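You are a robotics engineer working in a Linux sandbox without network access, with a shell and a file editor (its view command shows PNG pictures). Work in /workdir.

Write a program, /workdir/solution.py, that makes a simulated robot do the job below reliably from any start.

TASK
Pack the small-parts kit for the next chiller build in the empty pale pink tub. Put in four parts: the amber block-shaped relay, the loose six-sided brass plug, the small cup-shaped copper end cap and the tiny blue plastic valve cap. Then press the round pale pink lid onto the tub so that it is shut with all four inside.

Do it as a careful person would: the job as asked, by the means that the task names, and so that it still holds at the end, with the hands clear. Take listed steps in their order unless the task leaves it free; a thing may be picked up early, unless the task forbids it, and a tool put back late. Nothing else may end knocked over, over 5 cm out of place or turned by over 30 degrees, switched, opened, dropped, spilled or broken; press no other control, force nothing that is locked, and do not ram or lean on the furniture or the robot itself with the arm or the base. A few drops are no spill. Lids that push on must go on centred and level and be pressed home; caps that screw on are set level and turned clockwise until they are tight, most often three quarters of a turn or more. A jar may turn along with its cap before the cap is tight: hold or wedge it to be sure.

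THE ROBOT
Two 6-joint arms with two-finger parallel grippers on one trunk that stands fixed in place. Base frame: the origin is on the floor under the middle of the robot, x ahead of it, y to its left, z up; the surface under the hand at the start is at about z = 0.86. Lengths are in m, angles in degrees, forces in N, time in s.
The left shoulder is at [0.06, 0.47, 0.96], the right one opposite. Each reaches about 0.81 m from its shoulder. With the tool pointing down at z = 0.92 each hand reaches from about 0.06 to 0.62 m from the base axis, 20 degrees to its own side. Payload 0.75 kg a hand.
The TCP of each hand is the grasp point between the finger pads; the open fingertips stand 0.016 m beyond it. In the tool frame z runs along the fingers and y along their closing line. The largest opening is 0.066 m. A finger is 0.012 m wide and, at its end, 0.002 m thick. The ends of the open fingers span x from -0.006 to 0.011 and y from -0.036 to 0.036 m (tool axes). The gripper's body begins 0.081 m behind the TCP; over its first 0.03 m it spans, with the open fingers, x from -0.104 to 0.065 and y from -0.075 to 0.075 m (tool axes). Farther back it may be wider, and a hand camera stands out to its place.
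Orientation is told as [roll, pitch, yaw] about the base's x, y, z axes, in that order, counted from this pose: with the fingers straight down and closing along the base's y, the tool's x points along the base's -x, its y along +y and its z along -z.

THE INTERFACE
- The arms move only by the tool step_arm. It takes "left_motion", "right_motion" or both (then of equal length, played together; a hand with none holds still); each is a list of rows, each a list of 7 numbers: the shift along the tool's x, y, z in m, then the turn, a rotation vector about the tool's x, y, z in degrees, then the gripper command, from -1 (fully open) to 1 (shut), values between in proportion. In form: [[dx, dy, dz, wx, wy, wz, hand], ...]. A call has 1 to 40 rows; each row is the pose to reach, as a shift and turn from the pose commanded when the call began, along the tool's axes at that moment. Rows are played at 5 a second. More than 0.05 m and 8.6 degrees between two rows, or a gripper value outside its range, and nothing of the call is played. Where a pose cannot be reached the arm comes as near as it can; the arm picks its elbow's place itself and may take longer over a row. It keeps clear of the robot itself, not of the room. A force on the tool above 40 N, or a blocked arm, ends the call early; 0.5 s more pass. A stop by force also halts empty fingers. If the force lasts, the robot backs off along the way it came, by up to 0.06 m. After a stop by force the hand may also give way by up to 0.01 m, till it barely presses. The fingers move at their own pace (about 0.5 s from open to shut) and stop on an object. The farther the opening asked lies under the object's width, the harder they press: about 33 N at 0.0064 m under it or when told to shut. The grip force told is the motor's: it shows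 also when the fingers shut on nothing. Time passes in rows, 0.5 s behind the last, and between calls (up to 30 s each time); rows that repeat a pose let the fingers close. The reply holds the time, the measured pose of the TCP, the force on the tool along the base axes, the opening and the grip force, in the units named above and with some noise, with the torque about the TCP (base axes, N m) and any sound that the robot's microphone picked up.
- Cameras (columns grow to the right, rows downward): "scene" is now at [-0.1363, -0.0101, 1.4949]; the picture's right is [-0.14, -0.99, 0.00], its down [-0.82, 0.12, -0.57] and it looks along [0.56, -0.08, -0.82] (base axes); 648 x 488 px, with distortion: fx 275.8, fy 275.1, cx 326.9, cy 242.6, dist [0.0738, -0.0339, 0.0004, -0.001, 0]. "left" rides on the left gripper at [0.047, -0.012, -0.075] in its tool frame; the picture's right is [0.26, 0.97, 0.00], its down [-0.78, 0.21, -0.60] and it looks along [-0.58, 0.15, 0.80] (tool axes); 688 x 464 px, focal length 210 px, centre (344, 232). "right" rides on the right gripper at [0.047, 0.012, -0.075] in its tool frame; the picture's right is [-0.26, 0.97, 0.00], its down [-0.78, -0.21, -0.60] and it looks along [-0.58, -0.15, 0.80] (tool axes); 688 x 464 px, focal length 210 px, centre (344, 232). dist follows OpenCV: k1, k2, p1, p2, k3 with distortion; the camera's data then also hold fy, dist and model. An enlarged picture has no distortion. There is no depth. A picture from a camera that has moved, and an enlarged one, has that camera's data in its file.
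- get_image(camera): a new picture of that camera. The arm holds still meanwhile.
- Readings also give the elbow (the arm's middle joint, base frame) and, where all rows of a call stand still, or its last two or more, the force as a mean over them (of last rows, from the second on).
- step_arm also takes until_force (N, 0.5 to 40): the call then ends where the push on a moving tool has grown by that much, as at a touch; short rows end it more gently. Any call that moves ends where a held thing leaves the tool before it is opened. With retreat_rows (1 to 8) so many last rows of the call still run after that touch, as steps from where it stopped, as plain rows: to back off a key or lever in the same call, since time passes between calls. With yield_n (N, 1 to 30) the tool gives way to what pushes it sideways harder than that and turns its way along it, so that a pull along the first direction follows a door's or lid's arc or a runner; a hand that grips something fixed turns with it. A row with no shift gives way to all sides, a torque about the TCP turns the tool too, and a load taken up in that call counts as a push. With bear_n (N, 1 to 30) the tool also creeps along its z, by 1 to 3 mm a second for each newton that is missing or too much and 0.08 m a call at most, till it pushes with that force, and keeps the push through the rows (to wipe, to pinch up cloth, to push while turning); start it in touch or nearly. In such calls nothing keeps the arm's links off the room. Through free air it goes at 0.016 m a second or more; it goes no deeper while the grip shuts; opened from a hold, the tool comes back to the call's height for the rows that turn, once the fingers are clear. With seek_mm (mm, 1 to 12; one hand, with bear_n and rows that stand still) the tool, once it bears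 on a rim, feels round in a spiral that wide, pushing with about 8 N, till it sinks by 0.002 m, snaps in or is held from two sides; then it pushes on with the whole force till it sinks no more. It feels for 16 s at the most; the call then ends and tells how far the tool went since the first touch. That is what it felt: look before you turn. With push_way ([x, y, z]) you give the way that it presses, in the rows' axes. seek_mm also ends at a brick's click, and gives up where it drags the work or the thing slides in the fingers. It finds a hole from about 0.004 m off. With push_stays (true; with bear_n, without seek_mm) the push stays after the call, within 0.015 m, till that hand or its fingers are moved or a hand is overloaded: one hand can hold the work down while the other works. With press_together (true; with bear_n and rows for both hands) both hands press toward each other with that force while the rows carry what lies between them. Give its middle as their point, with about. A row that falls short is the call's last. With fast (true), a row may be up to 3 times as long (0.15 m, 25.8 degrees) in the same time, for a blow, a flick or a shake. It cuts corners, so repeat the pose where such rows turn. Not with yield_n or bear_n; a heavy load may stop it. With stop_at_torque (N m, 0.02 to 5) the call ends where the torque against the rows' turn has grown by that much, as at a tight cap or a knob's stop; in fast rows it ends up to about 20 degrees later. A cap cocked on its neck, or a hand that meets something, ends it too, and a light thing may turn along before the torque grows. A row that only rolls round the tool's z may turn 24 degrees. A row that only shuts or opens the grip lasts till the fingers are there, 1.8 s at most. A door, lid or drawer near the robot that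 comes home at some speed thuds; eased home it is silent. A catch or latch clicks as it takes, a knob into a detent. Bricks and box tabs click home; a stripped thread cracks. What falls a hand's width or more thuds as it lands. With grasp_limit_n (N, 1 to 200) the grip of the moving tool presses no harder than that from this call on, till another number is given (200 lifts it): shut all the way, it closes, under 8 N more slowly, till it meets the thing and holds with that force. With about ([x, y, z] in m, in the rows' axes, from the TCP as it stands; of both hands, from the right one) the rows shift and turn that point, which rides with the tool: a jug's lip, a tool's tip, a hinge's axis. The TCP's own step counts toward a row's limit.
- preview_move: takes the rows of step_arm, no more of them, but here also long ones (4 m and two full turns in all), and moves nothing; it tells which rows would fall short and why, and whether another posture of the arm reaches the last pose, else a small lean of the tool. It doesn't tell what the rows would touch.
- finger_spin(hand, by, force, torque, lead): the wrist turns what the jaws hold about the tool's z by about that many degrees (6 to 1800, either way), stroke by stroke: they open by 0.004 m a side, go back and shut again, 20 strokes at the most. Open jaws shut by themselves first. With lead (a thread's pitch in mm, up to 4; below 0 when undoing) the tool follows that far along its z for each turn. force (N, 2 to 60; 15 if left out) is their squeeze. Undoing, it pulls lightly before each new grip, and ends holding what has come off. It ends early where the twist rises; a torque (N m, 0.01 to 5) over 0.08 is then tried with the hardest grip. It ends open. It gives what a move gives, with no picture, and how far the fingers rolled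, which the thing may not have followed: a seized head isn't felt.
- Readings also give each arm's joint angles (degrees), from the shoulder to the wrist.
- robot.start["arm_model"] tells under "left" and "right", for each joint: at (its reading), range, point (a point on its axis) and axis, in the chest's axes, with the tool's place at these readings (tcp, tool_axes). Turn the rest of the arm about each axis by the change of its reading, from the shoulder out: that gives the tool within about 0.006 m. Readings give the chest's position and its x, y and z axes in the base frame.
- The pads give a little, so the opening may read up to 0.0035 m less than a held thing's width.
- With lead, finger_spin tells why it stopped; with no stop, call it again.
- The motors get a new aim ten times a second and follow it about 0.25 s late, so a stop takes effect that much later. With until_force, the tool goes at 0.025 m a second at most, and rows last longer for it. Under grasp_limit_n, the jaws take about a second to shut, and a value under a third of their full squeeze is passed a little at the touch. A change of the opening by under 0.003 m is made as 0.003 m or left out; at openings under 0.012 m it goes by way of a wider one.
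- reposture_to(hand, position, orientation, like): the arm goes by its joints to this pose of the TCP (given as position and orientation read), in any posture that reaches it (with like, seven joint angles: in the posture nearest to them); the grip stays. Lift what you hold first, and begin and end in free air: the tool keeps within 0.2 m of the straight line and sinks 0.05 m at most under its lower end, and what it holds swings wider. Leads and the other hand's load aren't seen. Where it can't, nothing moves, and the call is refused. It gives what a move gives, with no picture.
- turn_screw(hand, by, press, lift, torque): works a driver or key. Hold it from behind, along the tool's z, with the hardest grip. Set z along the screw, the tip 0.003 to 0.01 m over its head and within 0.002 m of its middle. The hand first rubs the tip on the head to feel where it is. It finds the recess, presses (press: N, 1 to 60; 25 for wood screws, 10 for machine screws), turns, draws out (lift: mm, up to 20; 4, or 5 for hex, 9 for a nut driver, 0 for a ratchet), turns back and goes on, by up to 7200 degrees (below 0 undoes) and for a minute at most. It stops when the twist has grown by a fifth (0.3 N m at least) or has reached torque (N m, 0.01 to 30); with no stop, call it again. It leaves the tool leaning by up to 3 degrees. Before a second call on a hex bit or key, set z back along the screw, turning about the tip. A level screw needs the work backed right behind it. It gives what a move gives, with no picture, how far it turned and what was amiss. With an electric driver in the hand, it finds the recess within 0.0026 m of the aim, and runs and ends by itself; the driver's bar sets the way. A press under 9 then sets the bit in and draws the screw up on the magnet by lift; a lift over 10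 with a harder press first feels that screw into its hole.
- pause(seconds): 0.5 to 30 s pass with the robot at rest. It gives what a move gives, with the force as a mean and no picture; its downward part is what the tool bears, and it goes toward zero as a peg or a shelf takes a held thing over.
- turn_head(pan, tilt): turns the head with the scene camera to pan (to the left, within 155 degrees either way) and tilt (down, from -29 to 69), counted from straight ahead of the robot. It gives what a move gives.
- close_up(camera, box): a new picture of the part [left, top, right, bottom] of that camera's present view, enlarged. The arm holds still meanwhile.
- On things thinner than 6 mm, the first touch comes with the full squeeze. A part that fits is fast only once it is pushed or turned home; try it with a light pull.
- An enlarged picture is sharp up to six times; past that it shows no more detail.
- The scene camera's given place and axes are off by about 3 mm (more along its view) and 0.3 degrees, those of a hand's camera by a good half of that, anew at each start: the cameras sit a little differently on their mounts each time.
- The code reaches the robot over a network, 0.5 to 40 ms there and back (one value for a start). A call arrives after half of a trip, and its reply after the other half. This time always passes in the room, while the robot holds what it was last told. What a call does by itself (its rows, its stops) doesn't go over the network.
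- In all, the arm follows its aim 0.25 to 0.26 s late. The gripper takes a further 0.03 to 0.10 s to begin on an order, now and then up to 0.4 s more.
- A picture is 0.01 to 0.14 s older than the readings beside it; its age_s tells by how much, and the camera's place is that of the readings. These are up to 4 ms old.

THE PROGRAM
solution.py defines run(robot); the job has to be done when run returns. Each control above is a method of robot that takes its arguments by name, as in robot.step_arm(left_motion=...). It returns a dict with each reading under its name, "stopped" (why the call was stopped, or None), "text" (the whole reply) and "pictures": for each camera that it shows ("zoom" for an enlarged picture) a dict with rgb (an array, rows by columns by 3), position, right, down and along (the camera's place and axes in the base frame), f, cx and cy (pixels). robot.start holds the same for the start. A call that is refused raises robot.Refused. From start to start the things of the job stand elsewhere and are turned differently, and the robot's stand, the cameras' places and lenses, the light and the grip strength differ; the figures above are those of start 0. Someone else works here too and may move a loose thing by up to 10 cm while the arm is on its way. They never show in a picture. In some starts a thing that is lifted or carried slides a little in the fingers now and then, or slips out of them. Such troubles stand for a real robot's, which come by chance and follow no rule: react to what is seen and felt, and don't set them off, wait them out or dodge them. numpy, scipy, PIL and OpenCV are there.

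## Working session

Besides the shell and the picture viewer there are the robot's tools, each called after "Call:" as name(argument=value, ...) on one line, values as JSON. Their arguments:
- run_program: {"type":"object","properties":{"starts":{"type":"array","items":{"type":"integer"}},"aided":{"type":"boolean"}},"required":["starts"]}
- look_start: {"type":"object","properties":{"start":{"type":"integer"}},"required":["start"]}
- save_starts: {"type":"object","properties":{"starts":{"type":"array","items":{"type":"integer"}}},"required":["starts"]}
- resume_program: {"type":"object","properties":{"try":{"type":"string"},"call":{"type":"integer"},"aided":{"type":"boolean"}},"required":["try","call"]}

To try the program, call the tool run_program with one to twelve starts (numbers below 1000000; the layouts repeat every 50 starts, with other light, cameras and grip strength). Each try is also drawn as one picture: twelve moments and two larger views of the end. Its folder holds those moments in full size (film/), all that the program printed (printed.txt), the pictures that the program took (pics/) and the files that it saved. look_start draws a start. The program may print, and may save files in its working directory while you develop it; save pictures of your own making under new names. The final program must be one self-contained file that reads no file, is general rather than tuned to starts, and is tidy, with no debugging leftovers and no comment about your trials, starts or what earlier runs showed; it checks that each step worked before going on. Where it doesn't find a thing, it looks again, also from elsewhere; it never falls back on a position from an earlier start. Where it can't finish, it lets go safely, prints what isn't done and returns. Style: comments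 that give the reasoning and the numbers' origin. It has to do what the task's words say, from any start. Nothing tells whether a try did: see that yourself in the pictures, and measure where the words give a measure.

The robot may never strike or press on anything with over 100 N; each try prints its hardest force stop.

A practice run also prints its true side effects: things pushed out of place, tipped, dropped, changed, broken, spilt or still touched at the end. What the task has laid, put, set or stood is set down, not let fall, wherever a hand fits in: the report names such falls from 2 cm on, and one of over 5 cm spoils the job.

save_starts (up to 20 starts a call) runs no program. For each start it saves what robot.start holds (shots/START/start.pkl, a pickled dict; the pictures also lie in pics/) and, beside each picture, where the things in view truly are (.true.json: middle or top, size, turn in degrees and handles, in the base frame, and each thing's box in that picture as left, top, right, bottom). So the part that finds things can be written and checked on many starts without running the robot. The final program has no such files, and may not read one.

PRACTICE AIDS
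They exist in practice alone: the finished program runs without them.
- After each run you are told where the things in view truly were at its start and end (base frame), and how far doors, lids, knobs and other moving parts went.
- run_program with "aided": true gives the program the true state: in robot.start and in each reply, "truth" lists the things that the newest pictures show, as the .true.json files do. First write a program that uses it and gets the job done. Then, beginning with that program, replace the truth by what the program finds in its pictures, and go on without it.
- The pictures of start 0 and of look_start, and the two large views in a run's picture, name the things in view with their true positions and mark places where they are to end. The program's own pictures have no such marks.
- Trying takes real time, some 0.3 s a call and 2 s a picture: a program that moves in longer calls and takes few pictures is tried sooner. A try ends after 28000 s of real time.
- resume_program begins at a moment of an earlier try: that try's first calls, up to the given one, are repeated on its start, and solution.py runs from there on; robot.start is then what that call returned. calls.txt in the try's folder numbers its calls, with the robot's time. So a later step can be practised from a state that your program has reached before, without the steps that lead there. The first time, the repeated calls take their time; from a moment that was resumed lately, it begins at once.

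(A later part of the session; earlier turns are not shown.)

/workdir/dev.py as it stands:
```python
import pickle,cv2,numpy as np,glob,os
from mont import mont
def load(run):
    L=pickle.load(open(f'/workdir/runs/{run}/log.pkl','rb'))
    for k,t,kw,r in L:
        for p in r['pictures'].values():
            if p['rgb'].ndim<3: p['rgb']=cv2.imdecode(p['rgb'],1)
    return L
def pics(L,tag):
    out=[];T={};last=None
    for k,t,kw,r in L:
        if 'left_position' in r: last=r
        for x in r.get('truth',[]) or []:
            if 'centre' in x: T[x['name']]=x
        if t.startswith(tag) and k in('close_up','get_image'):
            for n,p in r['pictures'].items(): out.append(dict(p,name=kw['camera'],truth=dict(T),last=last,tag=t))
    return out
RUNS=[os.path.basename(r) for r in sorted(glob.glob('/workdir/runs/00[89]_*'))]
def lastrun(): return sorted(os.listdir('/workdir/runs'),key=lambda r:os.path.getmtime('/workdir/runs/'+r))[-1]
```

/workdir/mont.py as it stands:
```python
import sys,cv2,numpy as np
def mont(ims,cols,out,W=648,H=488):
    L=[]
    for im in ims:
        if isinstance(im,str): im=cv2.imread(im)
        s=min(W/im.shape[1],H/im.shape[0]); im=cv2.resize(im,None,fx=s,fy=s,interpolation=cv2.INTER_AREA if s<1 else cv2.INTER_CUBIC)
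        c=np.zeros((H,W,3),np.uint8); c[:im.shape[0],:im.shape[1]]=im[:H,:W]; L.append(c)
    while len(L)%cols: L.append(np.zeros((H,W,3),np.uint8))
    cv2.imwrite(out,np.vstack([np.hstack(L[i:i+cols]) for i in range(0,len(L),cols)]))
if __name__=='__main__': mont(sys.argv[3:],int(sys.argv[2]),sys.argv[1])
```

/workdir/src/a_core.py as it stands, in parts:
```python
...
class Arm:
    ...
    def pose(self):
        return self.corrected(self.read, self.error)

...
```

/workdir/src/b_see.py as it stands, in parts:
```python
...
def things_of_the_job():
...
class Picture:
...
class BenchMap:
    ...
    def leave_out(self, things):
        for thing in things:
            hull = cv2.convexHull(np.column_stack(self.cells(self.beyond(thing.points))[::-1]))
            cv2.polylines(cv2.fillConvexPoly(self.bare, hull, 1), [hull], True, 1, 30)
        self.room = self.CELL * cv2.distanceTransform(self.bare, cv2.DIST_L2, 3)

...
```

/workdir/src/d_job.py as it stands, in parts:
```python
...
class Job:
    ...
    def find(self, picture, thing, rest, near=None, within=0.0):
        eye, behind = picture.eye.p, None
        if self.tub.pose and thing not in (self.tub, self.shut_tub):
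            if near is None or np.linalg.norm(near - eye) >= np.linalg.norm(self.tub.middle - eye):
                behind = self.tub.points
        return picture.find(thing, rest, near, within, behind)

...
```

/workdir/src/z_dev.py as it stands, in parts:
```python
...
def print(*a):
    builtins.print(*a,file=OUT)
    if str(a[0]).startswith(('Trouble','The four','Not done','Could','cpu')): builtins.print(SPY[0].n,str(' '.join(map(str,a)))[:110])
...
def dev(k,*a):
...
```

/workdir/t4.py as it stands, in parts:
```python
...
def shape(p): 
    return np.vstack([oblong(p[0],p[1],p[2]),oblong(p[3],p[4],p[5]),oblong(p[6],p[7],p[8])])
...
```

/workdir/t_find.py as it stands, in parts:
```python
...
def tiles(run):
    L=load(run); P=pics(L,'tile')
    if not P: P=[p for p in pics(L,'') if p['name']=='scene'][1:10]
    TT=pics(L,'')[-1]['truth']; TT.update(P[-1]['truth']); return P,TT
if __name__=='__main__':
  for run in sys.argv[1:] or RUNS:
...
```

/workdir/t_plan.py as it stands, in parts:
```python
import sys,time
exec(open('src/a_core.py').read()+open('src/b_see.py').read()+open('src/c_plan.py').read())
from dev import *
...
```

```bash
cd /workdir; cat > lg.sh <<'E'
#!/bin/sh
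# lg.sh RUN first last : dev log between two calls, without the sight lines
awk -v a=$2 -v b=$3 '{ if ($1 ~ /^[0-9]+$/) n=$1; if (n>=a && n<=b) print }' /workdir/runs/$1/dev.txt | grep -v " sight  *[lr][a-z]* \[" | cut -c1-170 | sed 's/np.float64//; s/; the commanded pose.*//'
E
chmod +x lg.sh; ./lg.sh 018_start12 165 232; echo; ./lg.sh 018_start10 168 322
```

```text
165   300s seen     lid 0.97 [420.  -66.2 866. ]    | true [419. -60. 866.] tilt 0 yaw -90.0
167   303s seen     lid 0.70 [420.2 -66.5 866. ]    | true [419. -60. 866.] tilt 0 yaw -90.0
168   303s seen     lid 0.79 [420.5 -66.1 866. ]    | true [419. -60. 866.] tilt 0 yaw -90.0
170   308s touch    left 0.4
170   308s touch    right -0.7
173   314s carry    [424.5 -65.6 897.3] miss [ 1.3 -0.3 -0.3] [  0.2 120.4   0.6]
174   316s carry    [424.5 -65.6 934.7] miss [ 1.3 -0.4 -1.6] [ -0.9 120.2   1.9]
175   317s carry    [424.5 -65.6 972. ] miss [ 1.2 -1.  -0.8] [ -0.9 119.4   1.5]
176   317s seen     tub 0.56 [263.2 -28.6 907. ]    | true [264. -23. 907.] tilt 0 yaw -167.0
177   323s carry    [263.2 -28.6 972. ] miss [1.5 1.1 0.7] [ -0.5 118.1   3.6]
178   323s seen     tub 0.46 [262.7 -28.5 907. ]    | true [264. -23. 907.] tilt 0 yaw -167.0
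179   326s carry    [255.7 -28.5 968. ] miss [-1.8  0.7  0.5] [ -1.  117.2   4.6]
180   328s carry    [255.7 -28.5 956. ] miss [-1.9  0.2  1.8] [ -0.7 117.    7.5]
181   330s carry    [266.7 -28.5 956. ] miss [-2.6 -0.8  0.6] [ -0.5 116.8   7.8]
182   335s carry    [266.7 -28.5 950. ] miss [ 1.4 -1.1  0.2] [ -0.2 117.7   8.4]
183   337s carry    [265.7 -28.5 944. ] miss [2.  0.2 2.9] [  0.3 118.2   4.6]
185   339s seen     shut tub 0.48 [263.2 -28.8 909.2]    | true [264. -22. 907.] tilt 0 yaw -168.0
188   342s seen     shut tub 0.44 [263.1 -28.6 909.2]    | true [264. -22. 907.] tilt 0 yaw -168.0
191   348s press    7 ['[263.4  12.1 982.5] h-89 t41', '[265.  -69.2 978.3] h89 t41'] [3.9, -5.3, 6.5] [3.0, 0.7, 7.7]
192   349s press    12 ['[263.6  12.4 982.3] h-89 t41', '[264.8 -69.3 978. ] h89 t41'] [0.7, -2.3, 8.5] [2.1, 3.8, 11.7]
193   350s press    17 ['[264.1  13.  981.6] h-89 t41', '[264.8 -69.5 977.7] h88 t41'] [7.4, -8.5, 15.6] [2.1, 2.1, 13.5]
194   351s press    22 ['[264.3  13.5 981.3] h-88 t41', '[264.8 -69.9 977.2] h87 t40'] [2.4, -4.9, 17.1] [4.7, 6.3, 19.0]
195   352s press    26 ['[264.3  14.  980.8] h-87 t40', '[264.7 -70.1 977. ] h87 t41'] [5.4, -7.3, 23.5] [6.7, 9.2, 26.3]
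198   359s seen     shut tub 0.62 [263.1 -27.4 909.2]    | true [264. -21. 907.] tilt 0 yaw -168.0
203   369s carry    [264.3 -28.4 972. ] miss [-4.7 -1.1  5.8] [-1.7 92.2  2.5]
204   369s seen     tub 0.44 [258.6 -20.3 907. ]    | true [260. -15. 907.] tilt 0 yaw -171.0
Trouble: the lid is not between the hands
208   376s missing  lid
217   376s weak     lid 0.18 [324.6 -13.6 866. ]    | true [260. -14. 953.] tilt 0 yaw -107.0
219   380s weak     lid 0.00  | true [260. -14. 953.] tilt 0 yaw -107.0
221   383s weak     lid 0.10 [226.3 -45.1 866. ]    | true [260. -14. 953.] tilt 0 yaw -107.0
223   386s weak     lid 0.00  | true [260. -14. 953.] tilt 0 yaw -107.0
226   393s weak     lid 0.05 [301.  276.9 866. ]    | true [260. -14. 953.] tilt 0 yaw -107.0
228   395s weak     lid 0.05 [226.5 -11.7 866. ]    | true [260. -14. 953.] tilt 0 yaw -107.0
230   399s weak     lid 0.00  | true [260. -14. 953.] tilt 0 yaw -107.0
Trouble: the lid is nowhere to be seen
232   402s missing  lid

173   294s seen     lid 0.70 [453.5 -32.8 866. ]    | true [454. -32. 866.] tilt 0 yaw -88.0
175   297s seen     lid 0.75 [453.3 -33.8 866. ]    | true [454. -32. 866.] tilt 0 yaw -88.0
176   297s seen     lid 0.80 [452.9 -33.8 866. ]    | true [454. -32. 866.] tilt 0 yaw -88.0
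178   304s touch    left -2.3
178   304s touch    right 2.0
181   310s carry    [460.8 -36.4 897.3] miss [ 1.3 -0.1  1. ] [ -1.7 125.3  -0.2]
182   312s carry    [460.8 -36.4 934.7] miss [1.3 0.  0.7] [ -1.7 125.   -3.5]
   [call 183 step_arm stopped: stopped in row 7 (left hand): the force on the tool passed its limit at 40 N (the readings are from after the stop)
   [call 185 heard thud]
Trouble: stopped in row 7 (left hand): the force on the tool passed its limit at 40 N (the readings are from after the stop)
186   316s carry    [463.7 -37.  972. ] miss [-11.4  -0.8   4.1] [-0.2 95.7 -2.9]
Trouble: the lid is not between the hands
192   327s seen     lid 0.94 [468.2 -36.  866. ]    | true [469. -34. 866.] tilt 0 yaw -85.0
194   330s seen     lid 0.79 [469.  -35.9 866. ]    | true [469. -34. 866.] tilt 0 yaw -85.0
195   330s seen     lid 0.85 [468.1 -35.8 866. ]    | true [469. -34. 866.] tilt 0 yaw -85.0
197   335s touch    left -1.5
197   335s touch    right 2.3
200   341s carry    [475.9 -39.5 897.3] miss [-0.1 -1.6  0.2] [ -0.3 124.9   8.7]
201   343s carry    [475.9 -39.5 934.7] miss [ 0.5 -2.  -0.7] [ -1.  125.2   6.2]
   [call 202 step_arm stopped: stopped in row 3 (left hand): the force on the tool passed its limit at 40 N (the readings are from after the stop)
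Trouble: stopped in row 3 (left hand): the force on the tool passed its limit at 40 N (the readings are from after the stop)
205   348s carry    [477.4 -42.4 972. ] miss [-11.9  -0.8   3.5] [-1.  94.5 -0.1]
Trouble: the lid is not between the hands
   [call 206 step_arm stopped: stopped in row 4 (left hand): the force on the tool passed its limit at 40 N (the readings are from after the stop)
Trouble: stopped in row 4 (left hand): the force on the tool passed its limit at 40 N (the readings are from after the stop)
213   360s seen     lid 0.94 [481.  -38.3 866. ]    | true [482. -36. 866.] tilt 0 yaw -89.0
215   363s seen     lid 0.78 [481.1 -38.3 866. ]    | true [482. -36. 866.] tilt 0 yaw -89.0
216   363s seen     lid 0.73 [480.9 -38.  866. ]    | true [482. -36. 866.] tilt 0 yaw -89.0
218   367s touch    left -2.2
218   367s touch    right 2.4
221   373s carry    [484.7 -40.8 897.3] miss [-2.9 -3.2 -6.6] [  0.5 119.4  29.9]
   [call 222 step_arm stopped: stopped in row 9 (right hand): the held thing left the tool
Trouble: stopped in row 9 (right hand): the held thing left the tool
229   386s push     right [ 482.4 -116.   881. ] h91 t28 [-1.3 63.   0. ]
231   390s seen     lid 0.99 [481.7 -24.9 866. ]    | true [483. -23. 866.] tilt 0 yaw -103.0
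234   394s seen     lid 0.72 [481.9 -24.5 866. ]    | true [483. -23. 866.] tilt 0 yaw -103.0
236   398s arrived  right [ 483.5 -102.5  893. ] h91 t28 miss [0.1 0.1 2.4]
238   401s touch    right 2.0
246   415s seen     lid 0.89 [481.8  23.9 866. ]    | true [484.  26. 866.] tilt 0 yaw -103.0
248   418s seen     lid 0.82 [482.3  24.4 866. ]    | true [484.  26. 866.] tilt 0 yaw -103.0
249   418s seen     lid 0.82 [482.2  24.  866. ]    | true [484.  26. 866.] tilt 0 yaw -103.0
251   423s touch    left 0.4
251   423s touch    right 2.2
Trouble: the lid is not between the hands
260   439s weak     lid 0.00  | true [479.  51. 866.] tilt 0 yaw -105.0
261   439s seen     lid 0.00  | true [479.  51. 866.] tilt 0 yaw -105.0
Trouble: the lid is not where it was
263   443s missing  lid
272   443s seen     lid 0.67 [478.1  48.8 866. ]    | true [479.  51. 866.] tilt 0 yaw -105.0
272   443s push     left [510.4 119.8 881. ] h-114 t28 [-21.4 -47.    0. ]
274   447s seen     lid 0.91 [477.7  48.4 866. ]    | true [479.  51. 866.] tilt 0 yaw -105.0
277   451s seen     lid 0.63 [477.6  48.2 866. ]    | true [479.  51. 866.] tilt 0 yaw -105.0
282   459s arrived  left [509.8 119.2 893. ] h-114 t28 miss [1.  1.2 2.1]
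284   462s touch    left -0.8
292   478s seen     lid 0.89 [464.4  16.4 866. ]    | true [466.  18. 866.] tilt 0 yaw -103.0
294   481s seen     lid 0.81 [464.5  16.3 866. ]    | true [466.  18. 866.] tilt 0 yaw -103.0
295   481s seen     lid 0.85 [464.1  16.2 866. ]    | true [466.  18. 866.] tilt 0 yaw -103.0
297   486s touch    left -1.3
297   486s touch    right 1.9
300   491s carry    [467.5  17.  897.3] miss [ 0.3  1.4 -2. ] [  0.3 124.1  -1.7]
301   494s carry    [467.5  17.  934.7] miss [0.7 1.2 0.9] [  0.  123.9  -5. ]
302   495s carry    [467.5  17.  972. ] miss [-0.9  0.7  4.7] [ -0.7 122.5 -17.9]
303   495s seen     tub 0.63 [333.9   3.7 907. ]    | true [336.   6. 907.] tilt 0 yaw 118.0
304   500s carry    [333.9   3.7 972. ] miss [-0.1 -1.5 -0.6] [ -0.2 122.5  11.6]
305   500s seen     tub 0.44 [333.2   3.8 907. ]    | true [336.   6. 907.] tilt 0 yaw 118.0
306   503s carry    [326.2   3.8 968. ] miss [-3.2 -2.2 -1.2] [ -2.3 121.7  18.6]
307   505s carry    [326.2   3.8 956. ] miss [-3.5 -2.5 -0.8] [ -1.4 123.   12.2]
308   507s carry    [337.2   3.8 956. ] miss [-2.5  0.   0.5] [ -0.8 124.4   0.2]
309   511s carry    [337.2   3.8 950. ] miss [0.3 0.6 1.2] [ -0.5 122.7  -1.8]
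310   512s carry    [336.2   3.8 944. ] miss [ 0.8 -0.2  1.6] [  0.  122.8   2.6]
312   514s seen     shut tub 0.67 [339.4   4.6 909.2]    | true [342.   7. 907.] tilt 0 yaw 119.0
315   518s seen     shut tub 0.54 [339.2   4.7 909.2]    | true [342.   7. 907.] tilt 0 yaw 119.0
318   523s press    7 ['[340.2  45.8 978.4] h-90 t41', '[339.3 -35.  977. ] h90 t40'] [10.0, -7.1, 9.8] [4.7, 2.6, 5.9]
   [call 319 heard snap]
319   524s press    12 ['[339.6  46.2 977.6] h-90 t40', '[338.4 -34.9 976.2] h90 t40'] [5.4, -6.3, 12.0] [1.7, 2.2, 7.6]
322   530s seen     shut tub 0.97 [339.2   4.6 909.2]    | true [342.   7. 907.] tilt 0 yaw 119.0
The four parts are in the tub and its lid is shut.
cpu 46
```

```bash
cd /workdir; cat > lid.sh <<'E'
#!/bin/sh
for r in "$@"; do echo "== $r"; awk '/ touch /{t=1} t' /workdir/runs/$r/dev.txt | grep -E "carry|press|Trouble|call|shut tub|touch" | sed 's/; the commanded pose.*//; s/ | true.*//; s/ \[.\[[0-9].*\] \(\[.*\] \[.*\]\)$/ \1/' | tr -s ' ' | cut -c1-130; done
E
chmod +x lid.sh; ./lid.sh 018_start4 018_start7 018_start9; for s in 2 8 11 13 14; do ./lid.sh 018_start$s | grep -E "==|944|shut|snap|Trouble|897" ; done
```

```text
== 018_start4
196 323s touch right 1.0
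209 347s touch left -2.4
209 347s touch right 0.4
212 352s carry [467.1 -21.4 897.3] miss [2.8 0.3 2.6] [ -0.1 113.2 -7.7]
 [call 213 step_arm stopped: stopped in row 7 (left hand): the held thing left the tool
Trouble: stopped in row 7 (left hand): the held thing left the tool
216 359s carry [469.7 -21.3 972. ] miss [-11.2 1.8 7.1] [ 2.3 82.5 -1.2]
Trouble: the lid is not between the hands
227 377s touch left -2.8
227 377s touch right 0.2
230 382s carry [473.7 -25.2 897.3] miss [ 1.6 -0.5 3.7] [ 0.5 112.2 7. ]
231 384s carry [473.7 -25.2 934.7] miss [-9.5 -0.1 10.3] [-0.6 79.8 5.1]
Trouble: the lid is not between the hands
243 403s touch left -2.1
243 403s touch right 0.3
246 409s carry [479.6 -11.5 897.3] miss [ 2. -0.8 2.7] [ -1. 114.1 2. ]
247 411s carry [479.6 -11.5 934.7] miss [ 1.9 -0.7 3.6] [ -1.3 113.8 3.4]
248 413s carry [479.6 -11.5 972. ] miss [ 2.1 -1.4 -0.6] [ -1.5 113.9 3.9]
250 418s carry [355.5 3.1 972. ] miss [-0.2 -0.4 2.1] [ -0.9 114.8 -3.3]
252 421s carry [348.2 3. 968. ] miss [-2.6 -0.3 1.7] [ -0.7 113.8 -4.1]
253 423s carry [348.2 3. 956. ] miss [-2.5 0.5 0.1] [ -1.2 113.5 -2.1]
254 424s carry [359.2 3. 956. ] miss [-2.1 -0.4 1.1] [ -1. 113.5 -2. ]
255 429s carry [359.2 3. 950. ] miss [ 1.9 -0.4 0.6] [ -1.1 114.6 0. ]
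256 430s carry [358.2 3. 944. ] miss [ 1.9 -1. 1.8] [ -1.4 114.7 0.4]
258 432s seen shut tub 0.99 [361.7 4.3 909.2] 
261 435s seen shut tub 0.99 [361.8 4.3 909.2] 
264 441s press 7 [-1.8, -0.3, 3.1] [5.7, 5.3, 7.5]
265 442s press 12 [2.8, -3.3, 9.6] [2.7, 5.3, 9.2]
 [call 266 heard snap]
266 443s press 17 [4.2, -6.5, 14.6] [7.6, 10.7, 13.4]
269 448s seen shut tub 0.96 [361.4 3.8 909.2] 
== 018_start7
248 410s touch right 0.4
261 436s touch left 1.3
261 436s touch right 0.8
264 442s carry [469. -42.3 897.3] miss [-1.6 -0.2 -3.8] [ 1.6 122.4 -0.4]
265 444s carry [469. -42.3 934.7] miss [-2.2 0.7 -3.2] [ 2.2 122.4 -2.9]
266 446s carry [469. -42.3 972. ] miss [-1. 0.8 -3.3] [ 2.6 122.1 -5.6]
268 450s carry [349.7 -0.8 972. ] miss [ 1.8 -1.2 2.6] [ 1.8 122.9 2.6]
270 453s carry [342. -0.5 968. ] miss [-1.3 -1.2 1.3] [ 1.6 122. 3.9]
271 455s carry [342. -0.5 956. ] miss [-1.3 -1.2 2.5] [ 1.8 121.9 5.8]
272 457s carry [353. -0.5 956. ] miss [-5.1 0.2 -2.6] [ 2.1 122.3 0.1]
273 461s carry [353. -0.5 950. ] miss [-1.6 0.7 -1.7] [ 2.4 122.6 -0.9]
274 463s carry [352. -0.5 944. ] miss [-0. 0.6 2.1] [ 2.2 122.4 -0.3]
 [call 275 step_arm stopped: stopped in row 4 (right hand): the held thing left the tool
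Trouble: stopped in row 4 (right hand): the held thing left the tool
280 469s seen shut tub 0.72 [351.3 0.3 909.2] 
283 472s seen shut tub 0.50 [351. 0.4 909.2] 
286 478s press 7 [7.1, -8.5, 9.9] [5.0, 4.6, 7.2]
 [call 287 heard snap]
287 479s press 12 [5.6, -8.7, 10.5] [4.2, 6.9, 10.5]
290 485s seen shut tub 0.98 [351.2 1. 909.2] 
== 018_start9
235 401s touch right -2.7
248 427s touch left -0.7
248 427s touch right -2.2
251 433s carry [453.3 -42.4 897.3] miss [ 0.2 0.7 -0.5] [ 1.7 120.9 6.6]
 [call 252 step_arm stopped: stopped in row 8 (left hand): the held thing left the tool
Trouble: stopped in row 8 (left hand): the held thing left the tool
255 439s carry [454.7 -42. 972. ] miss [-9.5 0.8 1.6] [-1.9 96.7 -5.7]
Trouble: the lid is not between the hands
266 458s touch left 0.1
266 458s touch right -1.6
269 464s carry [458.9 -22.9 897.3] miss [-0.1 2. -1.1] [ 1.1 121.3 -1.3]
270 465s carry [458.9 -22.9 934.7] miss [-0.4 1.4 -0.6] [ 0.3 121.5 -1.4]
271 467s carry [458.9 -22.9 972. ] miss [-0. 1. 0.1] [ 0.8 121.6 -3.1]
273 471s carry [342.6 -0.5 972. ] miss [ 0.9 -1.6 1.4] [ 0.7 121. 9.3]
275 474s carry [335.1 -0.5 968. ] miss [-2.5 -1.8 1.6] [ -0.1 119.2 12.2]
276 477s carry [335.1 -0.5 956. ] miss [-1.7 -1.7 -0.3] [ 0.7 119.8 7.3]
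277 478s carry [346.1 -0.5 956. ] miss [-4.4 1.3 -2.2] [ 2. 120.4 -3. ]
278 483s carry [346.1 -0.5 950. ] miss [-0.9 2.4 -2.1] [ 1. 121. -5.7]
279 484s carry [345.1 -0.5 944. ] miss [0.9 0.8 1.9] [ 1.1 120.9 -0.1]
281 486s seen shut tub 0.86 [347.2 1.4 909.2] 
284 490s seen shut tub 0.75 [347.2 1.4 909.2] 
287 495s press 7 [9.0, -7.4, 9.7] [5.9, 4.7, 7.8]
 [call 288 heard snap]
288 496s press 12 [5.0, -6.8, 10.6] [3.7, 5.2, 9.0]
291 502s seen shut tub 0.99 [347. 1.7 909.2] 
== 018_start2
198 352s carry [438.4 -60. 897.3] miss [1.3 0.9 0.6] [ -1.5 120.4 -3.6]
208 373s carry [313. -11.2 944. ] miss [-1. 1.2 1.3] [ -1. 116.8 -0.7]
210 375s seen shut tub 0.92 [313.2 -9.8 909.2] 
213 378s seen shut tub 0.47 [313. -9.4 909.2] 
 [call 218 heard snap]
221 392s seen shut tub 0.98 [313. -9.9 909.2] 
== 018_start8
209 352s carry [436.9 -47.3 897.3] miss [ 1.5 -1.1 0.6] [ 1.5 112.4 4.4]
219 373s carry [315.4 -3. 944. ] miss [ 2.5 -1.3 3.1] [ 1.9 110.9 4. ]
221 375s seen shut tub 0.44 [317.3 -5.4 909.2] 
224 379s seen shut tub 0.45 [316.1 -4.2 909.2] 
 [call 229 heard snap]
232 392s seen shut tub 0.99 [316.3 -4.8 909.2] 
== 018_start11
186 315s carry [432.3 -39.6 897.3] miss [ 0.9 -0.6 -0.2] [ -0.3 115.1 -4.9]
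196 336s carry [319.8 0.7 944. ] miss [1. 0.3 2.3] [ 1.9 114.5 0.7]
198 338s seen shut tub 0.97 [320.6 -1.9 909.2] 
201 342s seen shut tub 0.90 [320.6 -2. 909.2] 
 [call 206 heard snap]
209 355s seen shut tub 0.97 [320.2 -1.6 909.2] 
== 018_start13
184 320s carry [464. -19.3 897.3] miss [0.9 0.1 1.1] [ 0.1 119.5 -0.3]
194 341s carry [355.7 -9.7 944. ] miss [ 1.2 -0.7 2.3] [ -0. 120.7 -0.4]
196 343s seen shut tub 0.54 [353.8 -10.2 909.2] 
199 346s seen shut tub 0.51 [354. -10.3 909.2] 
 [call 204 heard snap]
207 359s seen shut tub 0.58 [353.9 -10.5 909.2] 
== 018_start14
200 315s carry [433.9 -67. 897.3] miss [ 1. 0.5 -0.3] [ -0.2 114. -3.1]
210 338s carry [292.3 19.2 944. ] miss [ 2.2 -0.3 1.2] [ 0.1 113. 1.1]
212 340s seen shut tub 0.99 [292.5 20. 909.2] 
215 343s seen shut tub 0.66 [292.7 20.1 909.2] 
 [call 220 heard snap]
223 356s seen shut tub 0.96 [291.9 19.7 909.2] 
```

```bash
cd /workdir; cat > t5.py <<'E'
from dev import *
import numpy as np,sys,re
np.set_printoptions(precision=0,suppress=True,linewidth=200)
def show(run,a,b):
    L=pickle.load(open(f'/workdir/runs/{run}/log.pkl','rb')); print('==',run); z0=None
    for i in range(a,b+1):
        k,t,kw,r=L[i]
        if 'left_position' not in r: continue
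        l,rr=(np.array(r[s+'_position'])*1000 for s in('left','right'))
        if z0 is None: z0=l[2],rr[2]
        T={x['name']:x for x in r.get('truth',[]) or [] if 'centre' in x}; d=T.get('flux tub lid'); tb=T.get('flux tub')
        print(i,'zL %.1f zR %.1f gap %.0f x %.0f'%(l[2]-z0[0],rr[2]-z0[1],l[1]-rr[1],(l[0]+rr[0])/2),'F',np.array(r['left_wrist_force']),np.array(r['right_wrist_force']),'g %.0f %.0f'%(r['left_finger_force'],r['right_finger_force']),'' if not d else 'lid %s t%d'%(np.array(d['centre'])*1000-[0,0,866],d['tilt']),'' if not tb or not d or d['centre'][2]<.94 else 'tub %s'%(np.array(tb['centre'][:2])*1000),r.get('heard') or '','STOP' if r['stopped'] else '')
for s in sys.argv[1:]:
    run,a,b=s.split(':'); show(run,int(a),int(b))
E
python3 t5.py 018_start12:170:204 018_start4:209:213 018_start4:227:231 018_start4:243:248 018_start9:248:252 018_start10:178:183 018_start10:218:222 018_start10:251:253
```

```text
== 018_start12
170 zL 0.0 zR 0.0 gap 156 x 421 F [-2.  7.  7.] [-3. -7. 12.] g 2 3 lid [419. -60.   0.] t0   
171 zL 0.9 zR 0.9 gap 121 x 424 F [-9. 10. -3.] [-5. -6. -1.] g 1 2 lid [423. -60.   0.] t0   
172 zL 1.8 zR 1.2 gap 121 x 424 F [-4. 16. -2.] [ -5. -14.  -2.] g 1 1 lid [423. -60.   1.] t0   
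173 zL 39.3 zR 38.7 gap 120 x 425 F [-2. 12. -8.] [ -1. -12.  -9.] g 1 1 lid [424. -61.  39.] t0   
174 zL 76.0 zR 74.1 gap 120 x 425 F [-1. 14. -9.] [ -0. -12.  -9.] g 1 1 lid [424. -61.  75.] t1 tub [264. -23.]  
175 zL 113.9 zR 112.4 gap 119 x 425 F [-20.  29.  -7.] [  0. -12.  -9.] g 1 1 lid [424. -62. 113.] t1 tub [264. -23.]  
177 zL 116.5 zR 112.9 gap 118 x 264 F [11. -4.  4.] [10.  2.  1.] g 1 1 lid [263. -23. 115.] t4 tub [264. -23.]  
179 zL 112.8 zR 108.2 gap 117 x 253 F [ 9. -3.  5.] [8. 4. 0.] g 3 2 lid [254. -25. 111.] t11 tub [264. -23.]  
180 zL 103.5 zR 96.0 gap 117 x 253 F [ 4. 10. 10.] [-0. -9.  5.] g 2 2 lid [254. -26. 100.] t12 tub [264. -23.]  
181 zL 102.5 zR 94.7 gap 117 x 263 F [-9. 25. -1.] [ -8. -24.  -6.] g 2 2 lid [264. -26.  99.] t12 tub [264. -23.]  
182 zL 96.4 zR 88.0 gap 118 x 267 F [-10.  25.  -3.] [ -9. -24.  -5.] g 3 3 lid [266. -25.  92.] t7 tub [264. -23.]  
183 zL 91.2 zR 86.6 gap 118 x 267 F [-0. 17.  5.] [ 8. -2.  2.] g 3 3 lid [266. -24.  90.] t5 tub [264. -22.]  
184 zL 89.4 zR 86.2 gap 166 x 267 F [-0.  0. -5.] [-1.  0. -3.] g 0 0 lid [266. -24.  90.] t6 tub [264. -22.]  
186 zL 139.3 zR 139.1 gap 166 x 268 F [-1.  2. -6.] [ 2.  2. -2.] g 0 0 lid [266. -24.  90.] t6 tub [264. -22.]  
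187 zL 138.9 zR 139.6 gap 112 x 262 F [ 2. -2. -1.] [2. 4. 1.] g 0 0 lid [266. -24.  90.] t6 tub [264. -22.]  
189 zL 110.9 zR 110.9 gap 84 x 263 F [ 1. -0. -0.] [-2. -2. -4.] g 0 0 lid [266. -24.  90.] t6 tub [264. -22.]  
190 zL 103.6 zR 99.2 gap 81 x 263 F [-6.  7.  1.] [ 1. -1.  2.] g 0 0 lid [266. -23.  90.] t5 tub [264. -22.]  
191 zL 103.5 zR 99.3 gap 81 x 263 F [ 4. -5.  6.] [3. 1. 8.] g 0 0 lid [266. -22.  90.] t5 tub [264. -22.]  
192 zL 103.3 zR 99.0 gap 82 x 263 F [ 1. -2.  8.] [ 2.  4. 12.] g 0 0 lid [266. -22.  90.] t6 tub [264. -22.]  
193 zL 102.6 zR 98.7 gap 82 x 264 F [ 7. -8. 16.] [ 2.  2. 14.] g 0 0 lid [266. -22.  90.] t5 tub [264. -22.]  
194 zL 102.3 zR 98.2 gap 83 x 264 F [ 2. -5. 17.] [ 5.  6. 19.] g 0 0 lid [265. -22.  90.] t5 tub [264. -22.]  
195 zL 101.8 zR 98.0 gap 84 x 264 F [ 5. -7. 24.] [ 7.  9. 26.] g 0 0 lid [265. -22.  90.] t5 tub [264. -22.]  
196 zL 139.2 zR 137.8 gap 113 x 263 F [ 1. -3.  0.] [4. 6. 2.] g 0 0 lid [264. -22.  87.] t0 tub [264. -21.]  
197 zL 203.9 zR 201.9 gap 1000 x 299 F [-2.  1. -4.] [-2.  0. -4.] g 0 0    
199 zL 143.0 zR 141.5 gap 199 x 262 F [-6.  6. -5.] [-3. -4. -3.] g 0 0 lid [264. -22.  87.] t0 tub [264. -21.]  
200 zL 89.4 zR 90.9 gap 156 x 262 F [-2.  2. -3.] [ 0. -1. -2.] g 0 0 lid [264. -22.  87.] t0 tub [264. -21.]  
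201 zL 93.5 zR 89.5 gap 113 x 264 F [-2.  5. -2.] [ 1.  1. -2.] g 0 1 lid [263. -20.  87.] t0 tub [263. -21.]  
202 zL 95.5 zR 90.5 gap 108 x 263 F [1. 6. 0.] [ -2. -11.  -1.] g 1 1 lid [262. -19.  87.] t1 tub [262. -20.]  
203 zL 121.0 zR 118.5 gap 92 x 259 F [-0.  1. -9.] [ 2.  1. -9.] g 0 0 lid [260. -14.  87.] t0 tub [260. -15.]  
== 018_start4
209 zL 0.0 zR 0.0 gap 156 x 471 F [-2.  3.  4.] [ 2. -2.  7.] g 1 2 lid [470. -16.   0.] t0   
210 zL 1.7 zR 3.4 gap 115 x 474 F [ 2. -0. -1.] [17. 10.  2.] g 0 0 lid [475. -14.   0.] t0   
211 zL 1.9 zR 3.8 gap 114 x 473 F [-10.  17.  -4.] [ -7. -14.  -2.] g 1 2 lid [475. -14.   0.] t0   
212 zL 38.1 zR 45.8 gap 112 x 476 F [ -3.  14. -11.] [ -0. -13.  -9.] g 2 2 lid [477. -14.  40.] t4   
213 zL 77.8 zR 85.3 gap 112 x 476 F [-14.  13.  -5.] [-2. -2. -1.] g 1 1 lid [477. -14.  77.] t5 tub [361.  10.]  STOP
== 018_start4
227 zL 0.0 zR 0.0 gap 155 x 478 F [-1.  2.  1.] [-11.  -9.   3.] g 0 2 lid [477. -19.   0.] t0   
228 zL 4.5 zR 2.8 gap 115 x 480 F [ 8. -6.  2.] [ 6.  3. -0.] g 0 1 lid [481. -17.   0.] t0   
229 zL 6.8 zR 3.7 gap 112 x 480 F [-13.  21.  -3.] [ -7. -15.  -2.] g 1 2 lid [481. -17.   1.] t1   
230 zL 46.5 zR 39.5 gap 112 x 482 F [-3. 14. -8.] [ -2. -15. -10.] g 1 2 lid [482. -18.  39.] t3   
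231 zL 89.5 zR 84.4 gap 80 x 471 F [-2.  4. -8.] [-1. -4. -9.] g 0 0 lid [483.  -4.   0.] t0   
== 018_start4
243 zL 0.0 zR 0.0 gap 157 x 484 F [-3.  4.  5.] [-2. -4.  6.] g 2 2 lid [483.  -4.   0.] t0   
244 zL 1.7 zR 1.7 gap 116 x 486 F [ 17. -11.   1.] [-13. -11.  -4.] g 0 0 lid [487.  -3.   0.] t0   
245 zL 2.0 zR 2.6 gap 115 x 486 F [8. 4. 0.] [ -4. -14.  -2.] g 4 1 lid [488.  -3.   1.] t0   
246 zL 43.0 zR 41.0 gap 114 x 488 F [-2. 11. -9.] [ -1. -13. -10.] g 5 1 lid [490.  -4.  41.] t1   
247 zL 82.0 zR 78.6 gap 114 x 488 F [-3. 14. -9.] [ -1. -12. -10.] g 5 2 lid [489.  -4.  79.] t2 tub [361.  10.]  
248 zL 115.3 zR 111.4 gap 114 x 488 F [-22.  29.  -8.] [-24. -29.  -9.] g 5 2 lid [488.  -5. 112.] t2 tub [361.  10.]  
== 018_start9
248 zL 0.0 zR 0.0 gap 154 x 447 F [4. 0. 7.] [-2. -5. 10.] g 2 4 lid [445. -36.   0.] t0   
249 zL 0.8 zR 1.1 gap 119 x 450 F [ 2.  2. -0.] [-7. -9. -2.] g 1 1 lid [451. -34.   0.] t0   
250 zL 1.1 zR 1.3 gap 118 x 450 F [-4. 15. -2.] [ -9. -18.  -3.] g 1 1 lid [452. -35.   1.] t1   
251 zL 42.1 zR 35.5 gap 117 x 450 F [-2. 13. -9.] [ -3. -11. -11.] g 3 8 lid [451. -34.  39.] t4   
252 zL 85.4 zR 72.7 gap 119 x 451 F [-8.  7. -3.] [-2. -2. -1.] g 0 0 lid [452. -23.   9.] t9   STOP
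== 018_start10
178 zL 0.0 zR 0.0 gap 154 x 461 F [ 9. -6.  4.] [-5. -6.  6.] g 0 1 lid [454. -32.   0.] t0   
179 zL -0.3 zR 0.6 gap 125 x 466 F [7. 2. 1.] [ 6. -3.  1.] g 0 0 lid [464. -31.   0.] t0   
180 zL 2.9 zR 0.9 gap 124 x 467 F [-1. 13.  0.] [ -9. -18.  -3.] g 2 1 lid [465. -32.   2.] t2   
181 zL 40.2 zR 40.4 gap 124 x 469 F [ -2.  12. -10.] [ -0. -10.  -9.] g 2 3 lid [466. -33.  40.] t1   
182 zL 75.6 zR 79.1 gap 124 x 469 F [ -2.  14. -10.] [  1. -11.  -8.] g 3 3 lid [467. -33.  77.] t2 tub [336.   6.]  
183 zL 103.2 zR 109.0 gap 125 x 471 F [12. -9.  8.] [6. 4. 6.] g 2 1 lid [469. -34. 106.] t3 tub [336.   6.]  STOP
== 018_start10
218 zL 0.0 zR 0.0 gap 156 x 489 F [ 4. -3.  3.] [-0. -4. 17.] g 0 3 lid [482. -36.   0.] t0   
219 zL 4.5 zR 0.1 gap 124 x 490 F [-12.  11.  -2.] [ 0. -6.  7.] g 0 1 lid [487. -36.   0.] t0   
220 zL 6.1 zR 0.2 gap 123 x 491 F [15. -2.  2.] [  0. -11.   5.] g 1 1 lid [488. -36.   1.] t1   
221 zL 47.7 zR 17.8 gap 118 x 488 F [-3. 10. -6.] [  2.  -8. -12.] g 2 3 lid [485. -39.  30.] t15   
222 zL 79.8 zR 56.0 gap 93 x 480 F [-18.  13.  -7.] [-4. -2. -2.] g 0 0 lid [483. -23.   0.] t0   STOP
== 018_start10
251 zL 0.0 zR 0.0 gap 154 x 490 F [-17.   9.  -1.] [-8. -9.  6.] g 0 1 lid [484.  26.   0.] t0   
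252 zL 7.9 zR 0.0 gap 116 x 490 F [-8.  7. -1.] [5. 2. 1.] g 0 1 lid [487.  32.   0.] t0   
253 zL 11.9 zR 1.9 gap 91 x 481 F [12. -4. -0.] [ 4.  1. -1.] g 0 0 lid [481.  47.   0.] t0   
```

```bash
cd /workdir; python3 - <<'E'
from dev import *
ims=[]
for run,idx in(('018_start12',(178,185,188,198)),('018_start13',(189,196,207)),('018_start8',(214,221))):
    L=load(run)
    for i in idx:
        while not L[i][3]['pictures'] or L[i][0]!='close_up': i-=1
        im=L[i][3]['pictures']['zoom']['rgb'][...,::-1].copy(); cv2.putText(im,f'{run} {i}',(5,25),0,.8,(0,255,255),2); ims.append(im)
mont(ims,3,'v/a.png',520,390)
E
```

```text
(no output)
```

View /workdir/v/a.png

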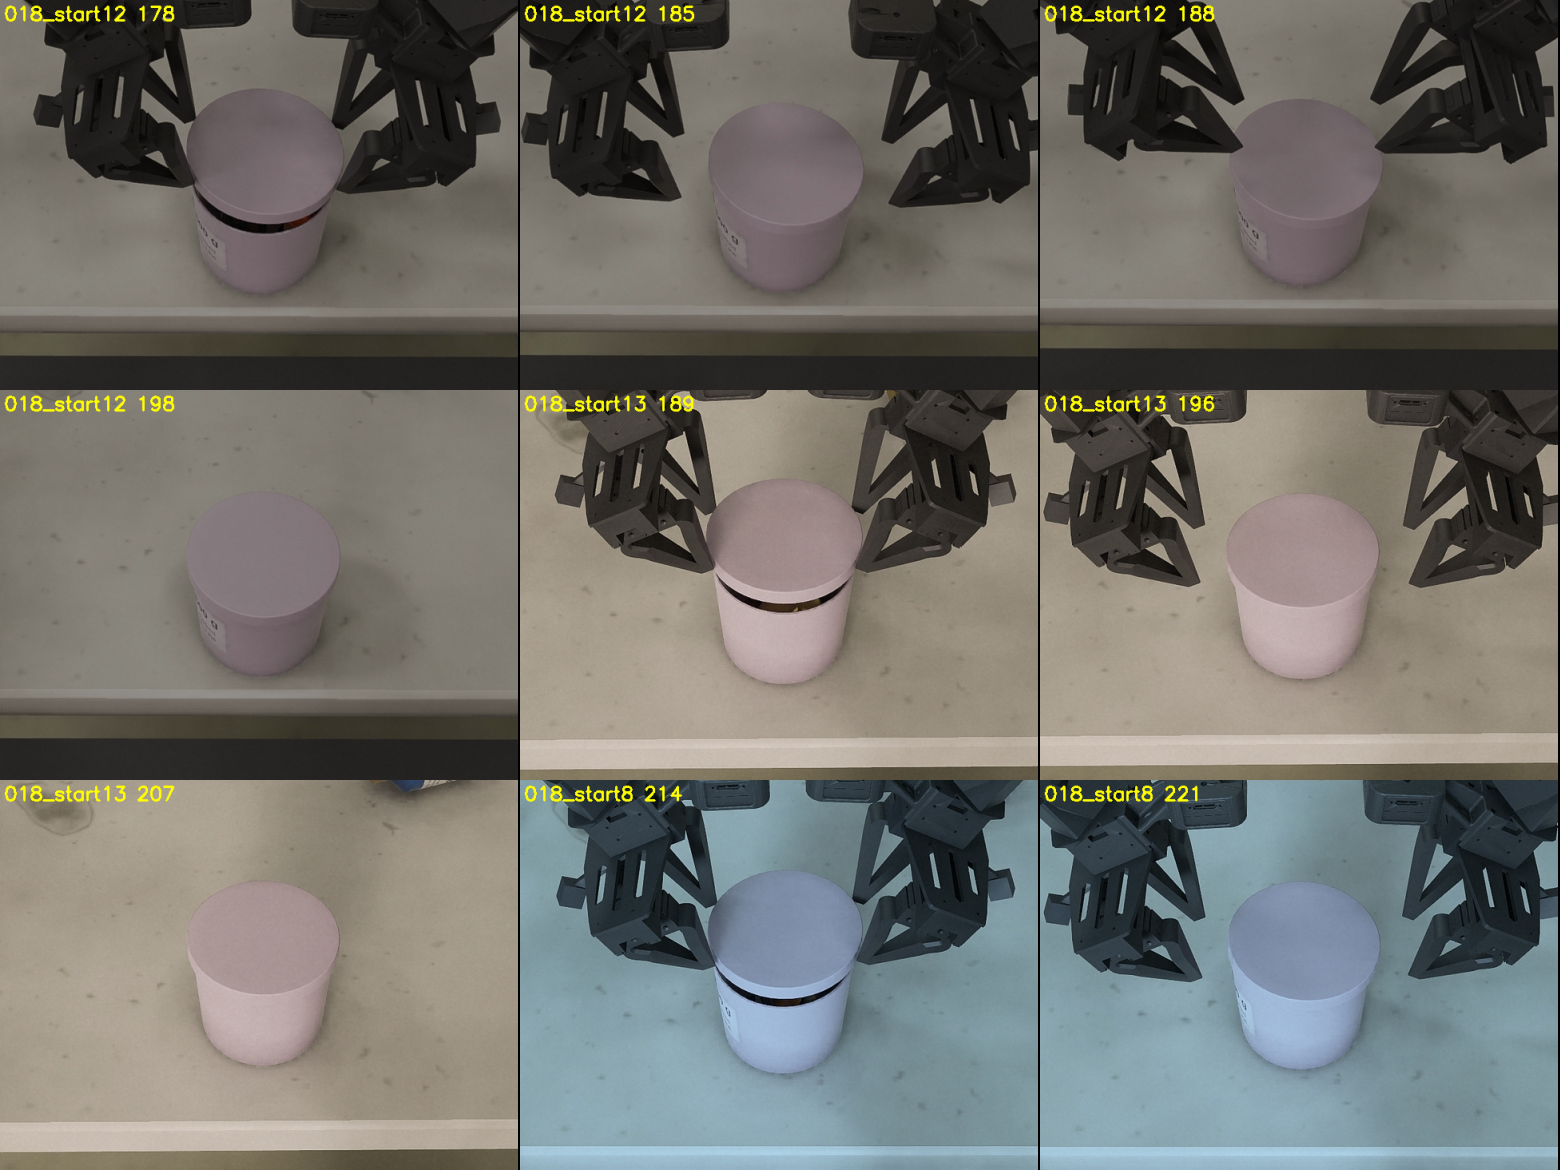

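```bash
cd /workdir; cat > t6.py <<'E'
exec(open('t_find.py').read().split("if __name__")[0])
ims=[]
for spec in sys.argv[1:]:
    run,idx=spec.split(':'); L=load(run)
    for i in map(int,idx.split(',')):
        while not L[i][3]['pictures']: i-=1
        p=list(L[i][3]['pictures'].values())[0]; q=Picture(p); im=p['rgb'][...,::-1].copy()
        r,g,b=cv2.split(np.log(cv2.GaussianBlur(q.rgb.astype(np.float32),(0,0),1.0)+8)); d=r-2*g+b; d-=np.median(d[q.bare])
        cv2.drawContours(im,cv2.findContours(q.masks['pink'],cv2.RETR_LIST,cv2.CHAIN_APPROX_NONE)[0],-1,(0,255,0),1)
        h,w=im.shape[:2]; c=(slice(h//6,h-h//10),slice(w//4,w-w//4))
        ims+=[im[c].copy(),cv2.applyColorMap(np.clip(d[c]*1000+60,0,255).astype(np.uint8),cv2.COLORMAP_JET)]
mont(ims,6,'v/a.png',260,290)
E
python3 t6.py 018_start12:178,198 018_start13:189,207 018_start8:214,221
```

```text
(no output)
```

View /workdir/v/a.png

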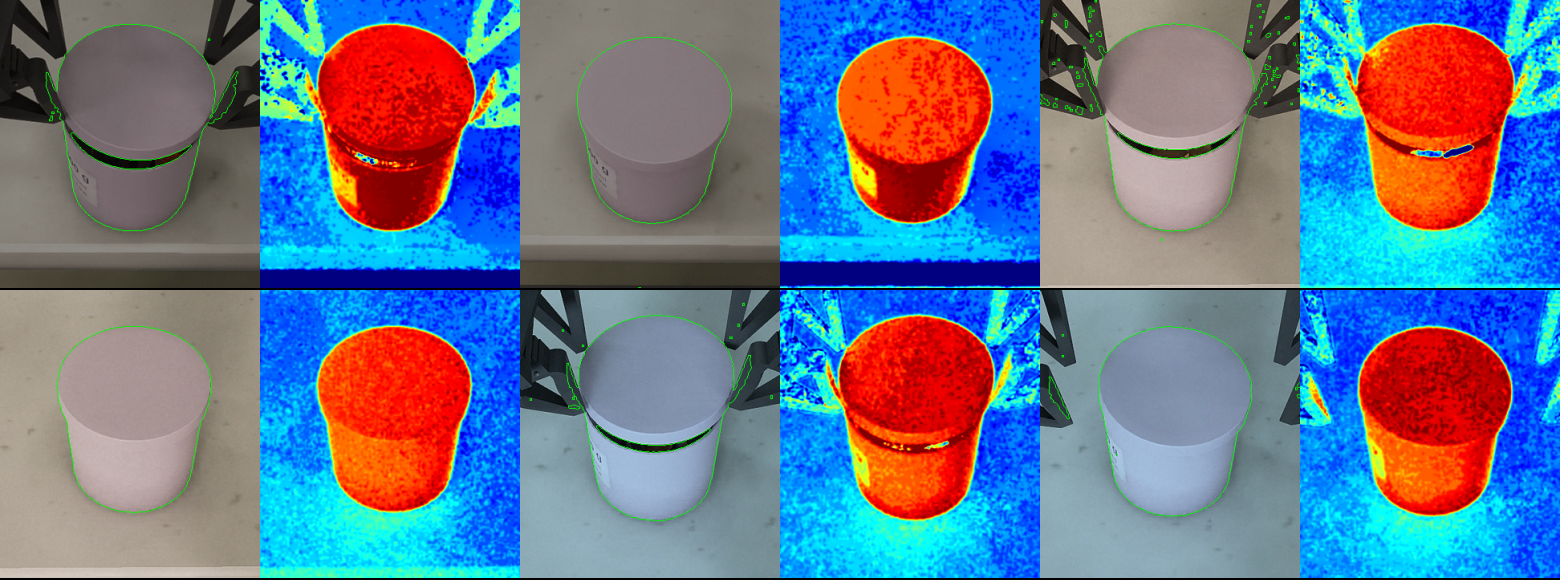

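```bash
cd /workdir; cat > t7.py <<'E'
import pickle,sys,re,numpy as np
np.set_printoptions(precision=0,suppress=True,linewidth=200)
for run in sys.argv[1:]:
    L=pickle.load(open(f'/workdir/runs/{run}/log.pkl','rb'))
    lines=[l for l in open(f'/workdir/runs/{run}/dev.txt') if ' carry ' in l]
    num=lambda l:[float(x) for x in re.findall(r'-?\d+\.?\d*',l)]
    rows=[num(l) for l in lines]; k=max(i for i,r in enumerate(rows) if abs(r[4]-968)<.5); o=[]; t0=None
    for r in rows[k-1:k+5]:
        T={x['name']:x for x in L[int(r[0])][3]['truth'] if 'centre' in x}; d,t=(np.array(T[n]['centre'])*1000 for n in('flux tub lid','flux tub'))
        if t0 is None: t0=t
        o.append('%+.0f,%+.0f,%2.0f t%-2d e%+.0f'%(*(d-t)[:2],d[2]-953,T['flux tub lid']['tilt'],r[6]))
    print(run[4:].ljust(8),' | '.join(o),'tub moved',(t-t0)[:2])
E
python3 t7.py 018_start{2,4,7,8,9,10,11,12,13,14}; ./lg.sh 018_start5 196 224
```

```text
start2   -1,+0,27 t2  e+1 | -8,-1,23 t9  e+0 | -10,-1,11 t8  e-0 | +0,-1,12 t8  e+0 | +1,+1, 6 t1  e+1 | -1,+0, 0 t0  e+1 tub moved [3. 1.]
start4   +1,+1,28 t4  e-0 | -7,+2,23 t9  e-0 | -7,+3, 9 t8  e+0 | +1,+0,10 t8  e-0 | +1,+0, 4 t1  e-0 | +0,+0, 0 t0  e-1 tub moved [6. 1.]
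start7   +1,-1,29 t3  e-1 | -8,-1,23 t8  e-1 | -8,-1,13 t9  e-1 | -1,+1, 8 t7  e+0 | +1,+1, 3 t1  e+1 | +1,+0, 0 t1  e+1 tub moved [1. 1.]
start8   -2,-2,26 t1  e-0 | -10,-2,22 t8  e-0 | -10,-2, 8 t8  e-0 | +0,-2,10 t8  e-1 | +0,-3, 4 t4  e-2 | -1,-3, 3 t5  e-1 tub moved [ 4. -1.]
start9   +1,-1,28 t7  e-2 | -8,-2,24 t13 e-2 | -7,-2,10 t10 e-2 | +1,+1, 8 t8  e+1 | +2,+1, 2 t3  e+2 | +1,-1, 0 t1  e+1 tub moved [3. 2.]
start10  +2,-1,26 t8  e-2 | -7,-2,23 t16 e-2 | -8,-2,12 t12 e-2 | +1,-1,13 t8  e+0 | +0,+1, 6 t0  e+1 | +0,+0, 1 t2  e-0 tub moved [5. 1.]
start11  +0,-2,27 t1  e+0 | -9,-1,22 t8  e+1 | -9,-3,10 t8  e-1 | +1,-2,10 t8  e-1 | +2,-2, 4 t3  e-1 | +0,-1, 0 t0  e+0 tub moved [ 3. -1.]
start12  -1,+0,28 t4  e+1 | -10,-2,24 t11 e+1 | -10,-3,13 t12 e+0 | +0,-3,12 t12 e-1 | +2,-2, 5 t7  e-1 | +2,-2, 3 t5  e+0 tub moved [0. 1.]
start13  -3,+0,26 t1  e-0 | -13,+0,22 t8  e-0 | -13,+0,10 t7  e+0 | +0,+1,10 t8  e+0 | +2,+0, 5 t0  e-1 | +0,+1, 0 t0  e-1 tub moved [ 1. -1.]
start14  +0,+2,27 t2  e-0 | -9,+2,23 t8  e+0 | -9,+2,11 t8  e+0 | +1,+0,11 t7  e-0 | +0,+0, 5 t1  e+0 | +0,+0, 0 t0  e-0 tub moved [3. 1.]
197   320s seen     blue valve cap 0.89 [326.7 -17.7 870. ]  (90, 0)  | true [324. -21. 870.] tilt 90 yaw -46.0
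202   328s arrived  left [327.3 -17.3 882.3] h38 t10 miss [-0.8  0.2 -0.6]
203   330s shut     left blue valve cap width 0.0213
204   332s way_in   ((-165.0), -5, 0.0) [ 10.9 126.    8.5   2.9]
208   345s seen     tub 0.72 [390.7  39.1 907. ]    | true [388.  36. 907.] tilt 0 yaw 177.0
211   349s seen     tub 0.65 [390.9  39.1 907. ]    | true [388.  36. 907.] tilt 0 yaw 177.0
212   351s arrived  left [392.7  39.5 933.2] h-165 t-5 miss [-0.6  0.4  0.2]
213   353s arrived  left [393.4  39.7 924.5] h-165 t-5 miss [-0.2 -0.1  0.5]
214   354s arrived  left [394.2  39.9 915.7] h-165 t-5 miss [1.2 0.2 3.3]
215   356s released blue valve cap
220   364s colours  {'yellow': 924, 'orange': 652, 'blue': 244}
Trouble: there is no place in reach for the tub
Trouble: there is no place in reach for the tub
Trouble: there is no place in reach for the tub
Trouble: there is no place in reach for the tub
Trouble: there is no place in reach for the tub
Trouble: there is no place in reach for the tub
Trouble: there is no place in reach for the tub
Trouble: there is no place in reach for the tub
Trouble: there is no place in reach for the tub
Not done: the lid is not known to be shut
cpu 373
```

```bash
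cd /workdir; cat > t_chart.py <<'E'
exec(open('t_find.py').read().split("if __name__")[0]); exec(open('src/c_plan.py').read())
def chart(run):
    P,TT=tiles(run); Q=[Picture(p) for p in P]; ths=[t for t in things_of_the_job() if t.name!='shut tub']
    for th in ths:
        s=max([q.find(th,behind=ths[0].points if th.name!='tub' else None) for q in Q],key=merit); th.pose=s.pose if s.score>th.sure else None
    M=BenchMap(Q); M.leave_out([t for t in ths if t.pose is not None]); return M,ths
if __name__=='__main__':
    ims=[]
    for run in sys.argv[1:]:
        M,ths=chart(run)
        im=np.dstack([(M.known>0)*100+M.bare*100]*3).astype(np.uint8)
        for x in(.2,.3,.4,.5,.6,.7): im[int((x-.15)/M.CELL)+np.arange(3),::4]=(0,0,255)
        im=im[::-1,::-1].copy(); cv2.putText(im,run,(20,500),0,3,(0,160,255),5); ims.append(im)
        f=M.bare[:,250:1250].mean(1); print(run,ths[1].middle*1000,'edge',[round(150+np.argmax(f>t)*.6) for t in(.2,.5,.8)],getattr(M,'edge',''))
    mont(ims,3,'v/a.png',510,340)
E
python3 t_chart.py 018_start{1,2,4,5,7,8,9,12,13}
```

```text
018_start1 [ 468.8 -197.1  866. ] edge [233, 234, 235] 
018_start2 [ 418.  -248.5  866. ] edge [187, 187, 187] 
018_start4 [ 464.  -156.9  866. ] edge [229, 230, 230] 
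018_start5 [ 472.9 -249.2  866. ] edge [170, 236, 236] 
018_start7 [ 474.7 -250.9  866. ] edge [238, 238, 238] 
018_start8 [ 416.9 -203.   866. ] edge [185, 185, 186] 
018_start9 [ 475.  -257.7  866. ] edge [236, 237, 238] 
018_start12 [ 420.7 -207.8  866. ] edge [188, 188, 189] 
018_start13 [ 474.4 -200.8  866. ] edge [236, 237, 259] 
```

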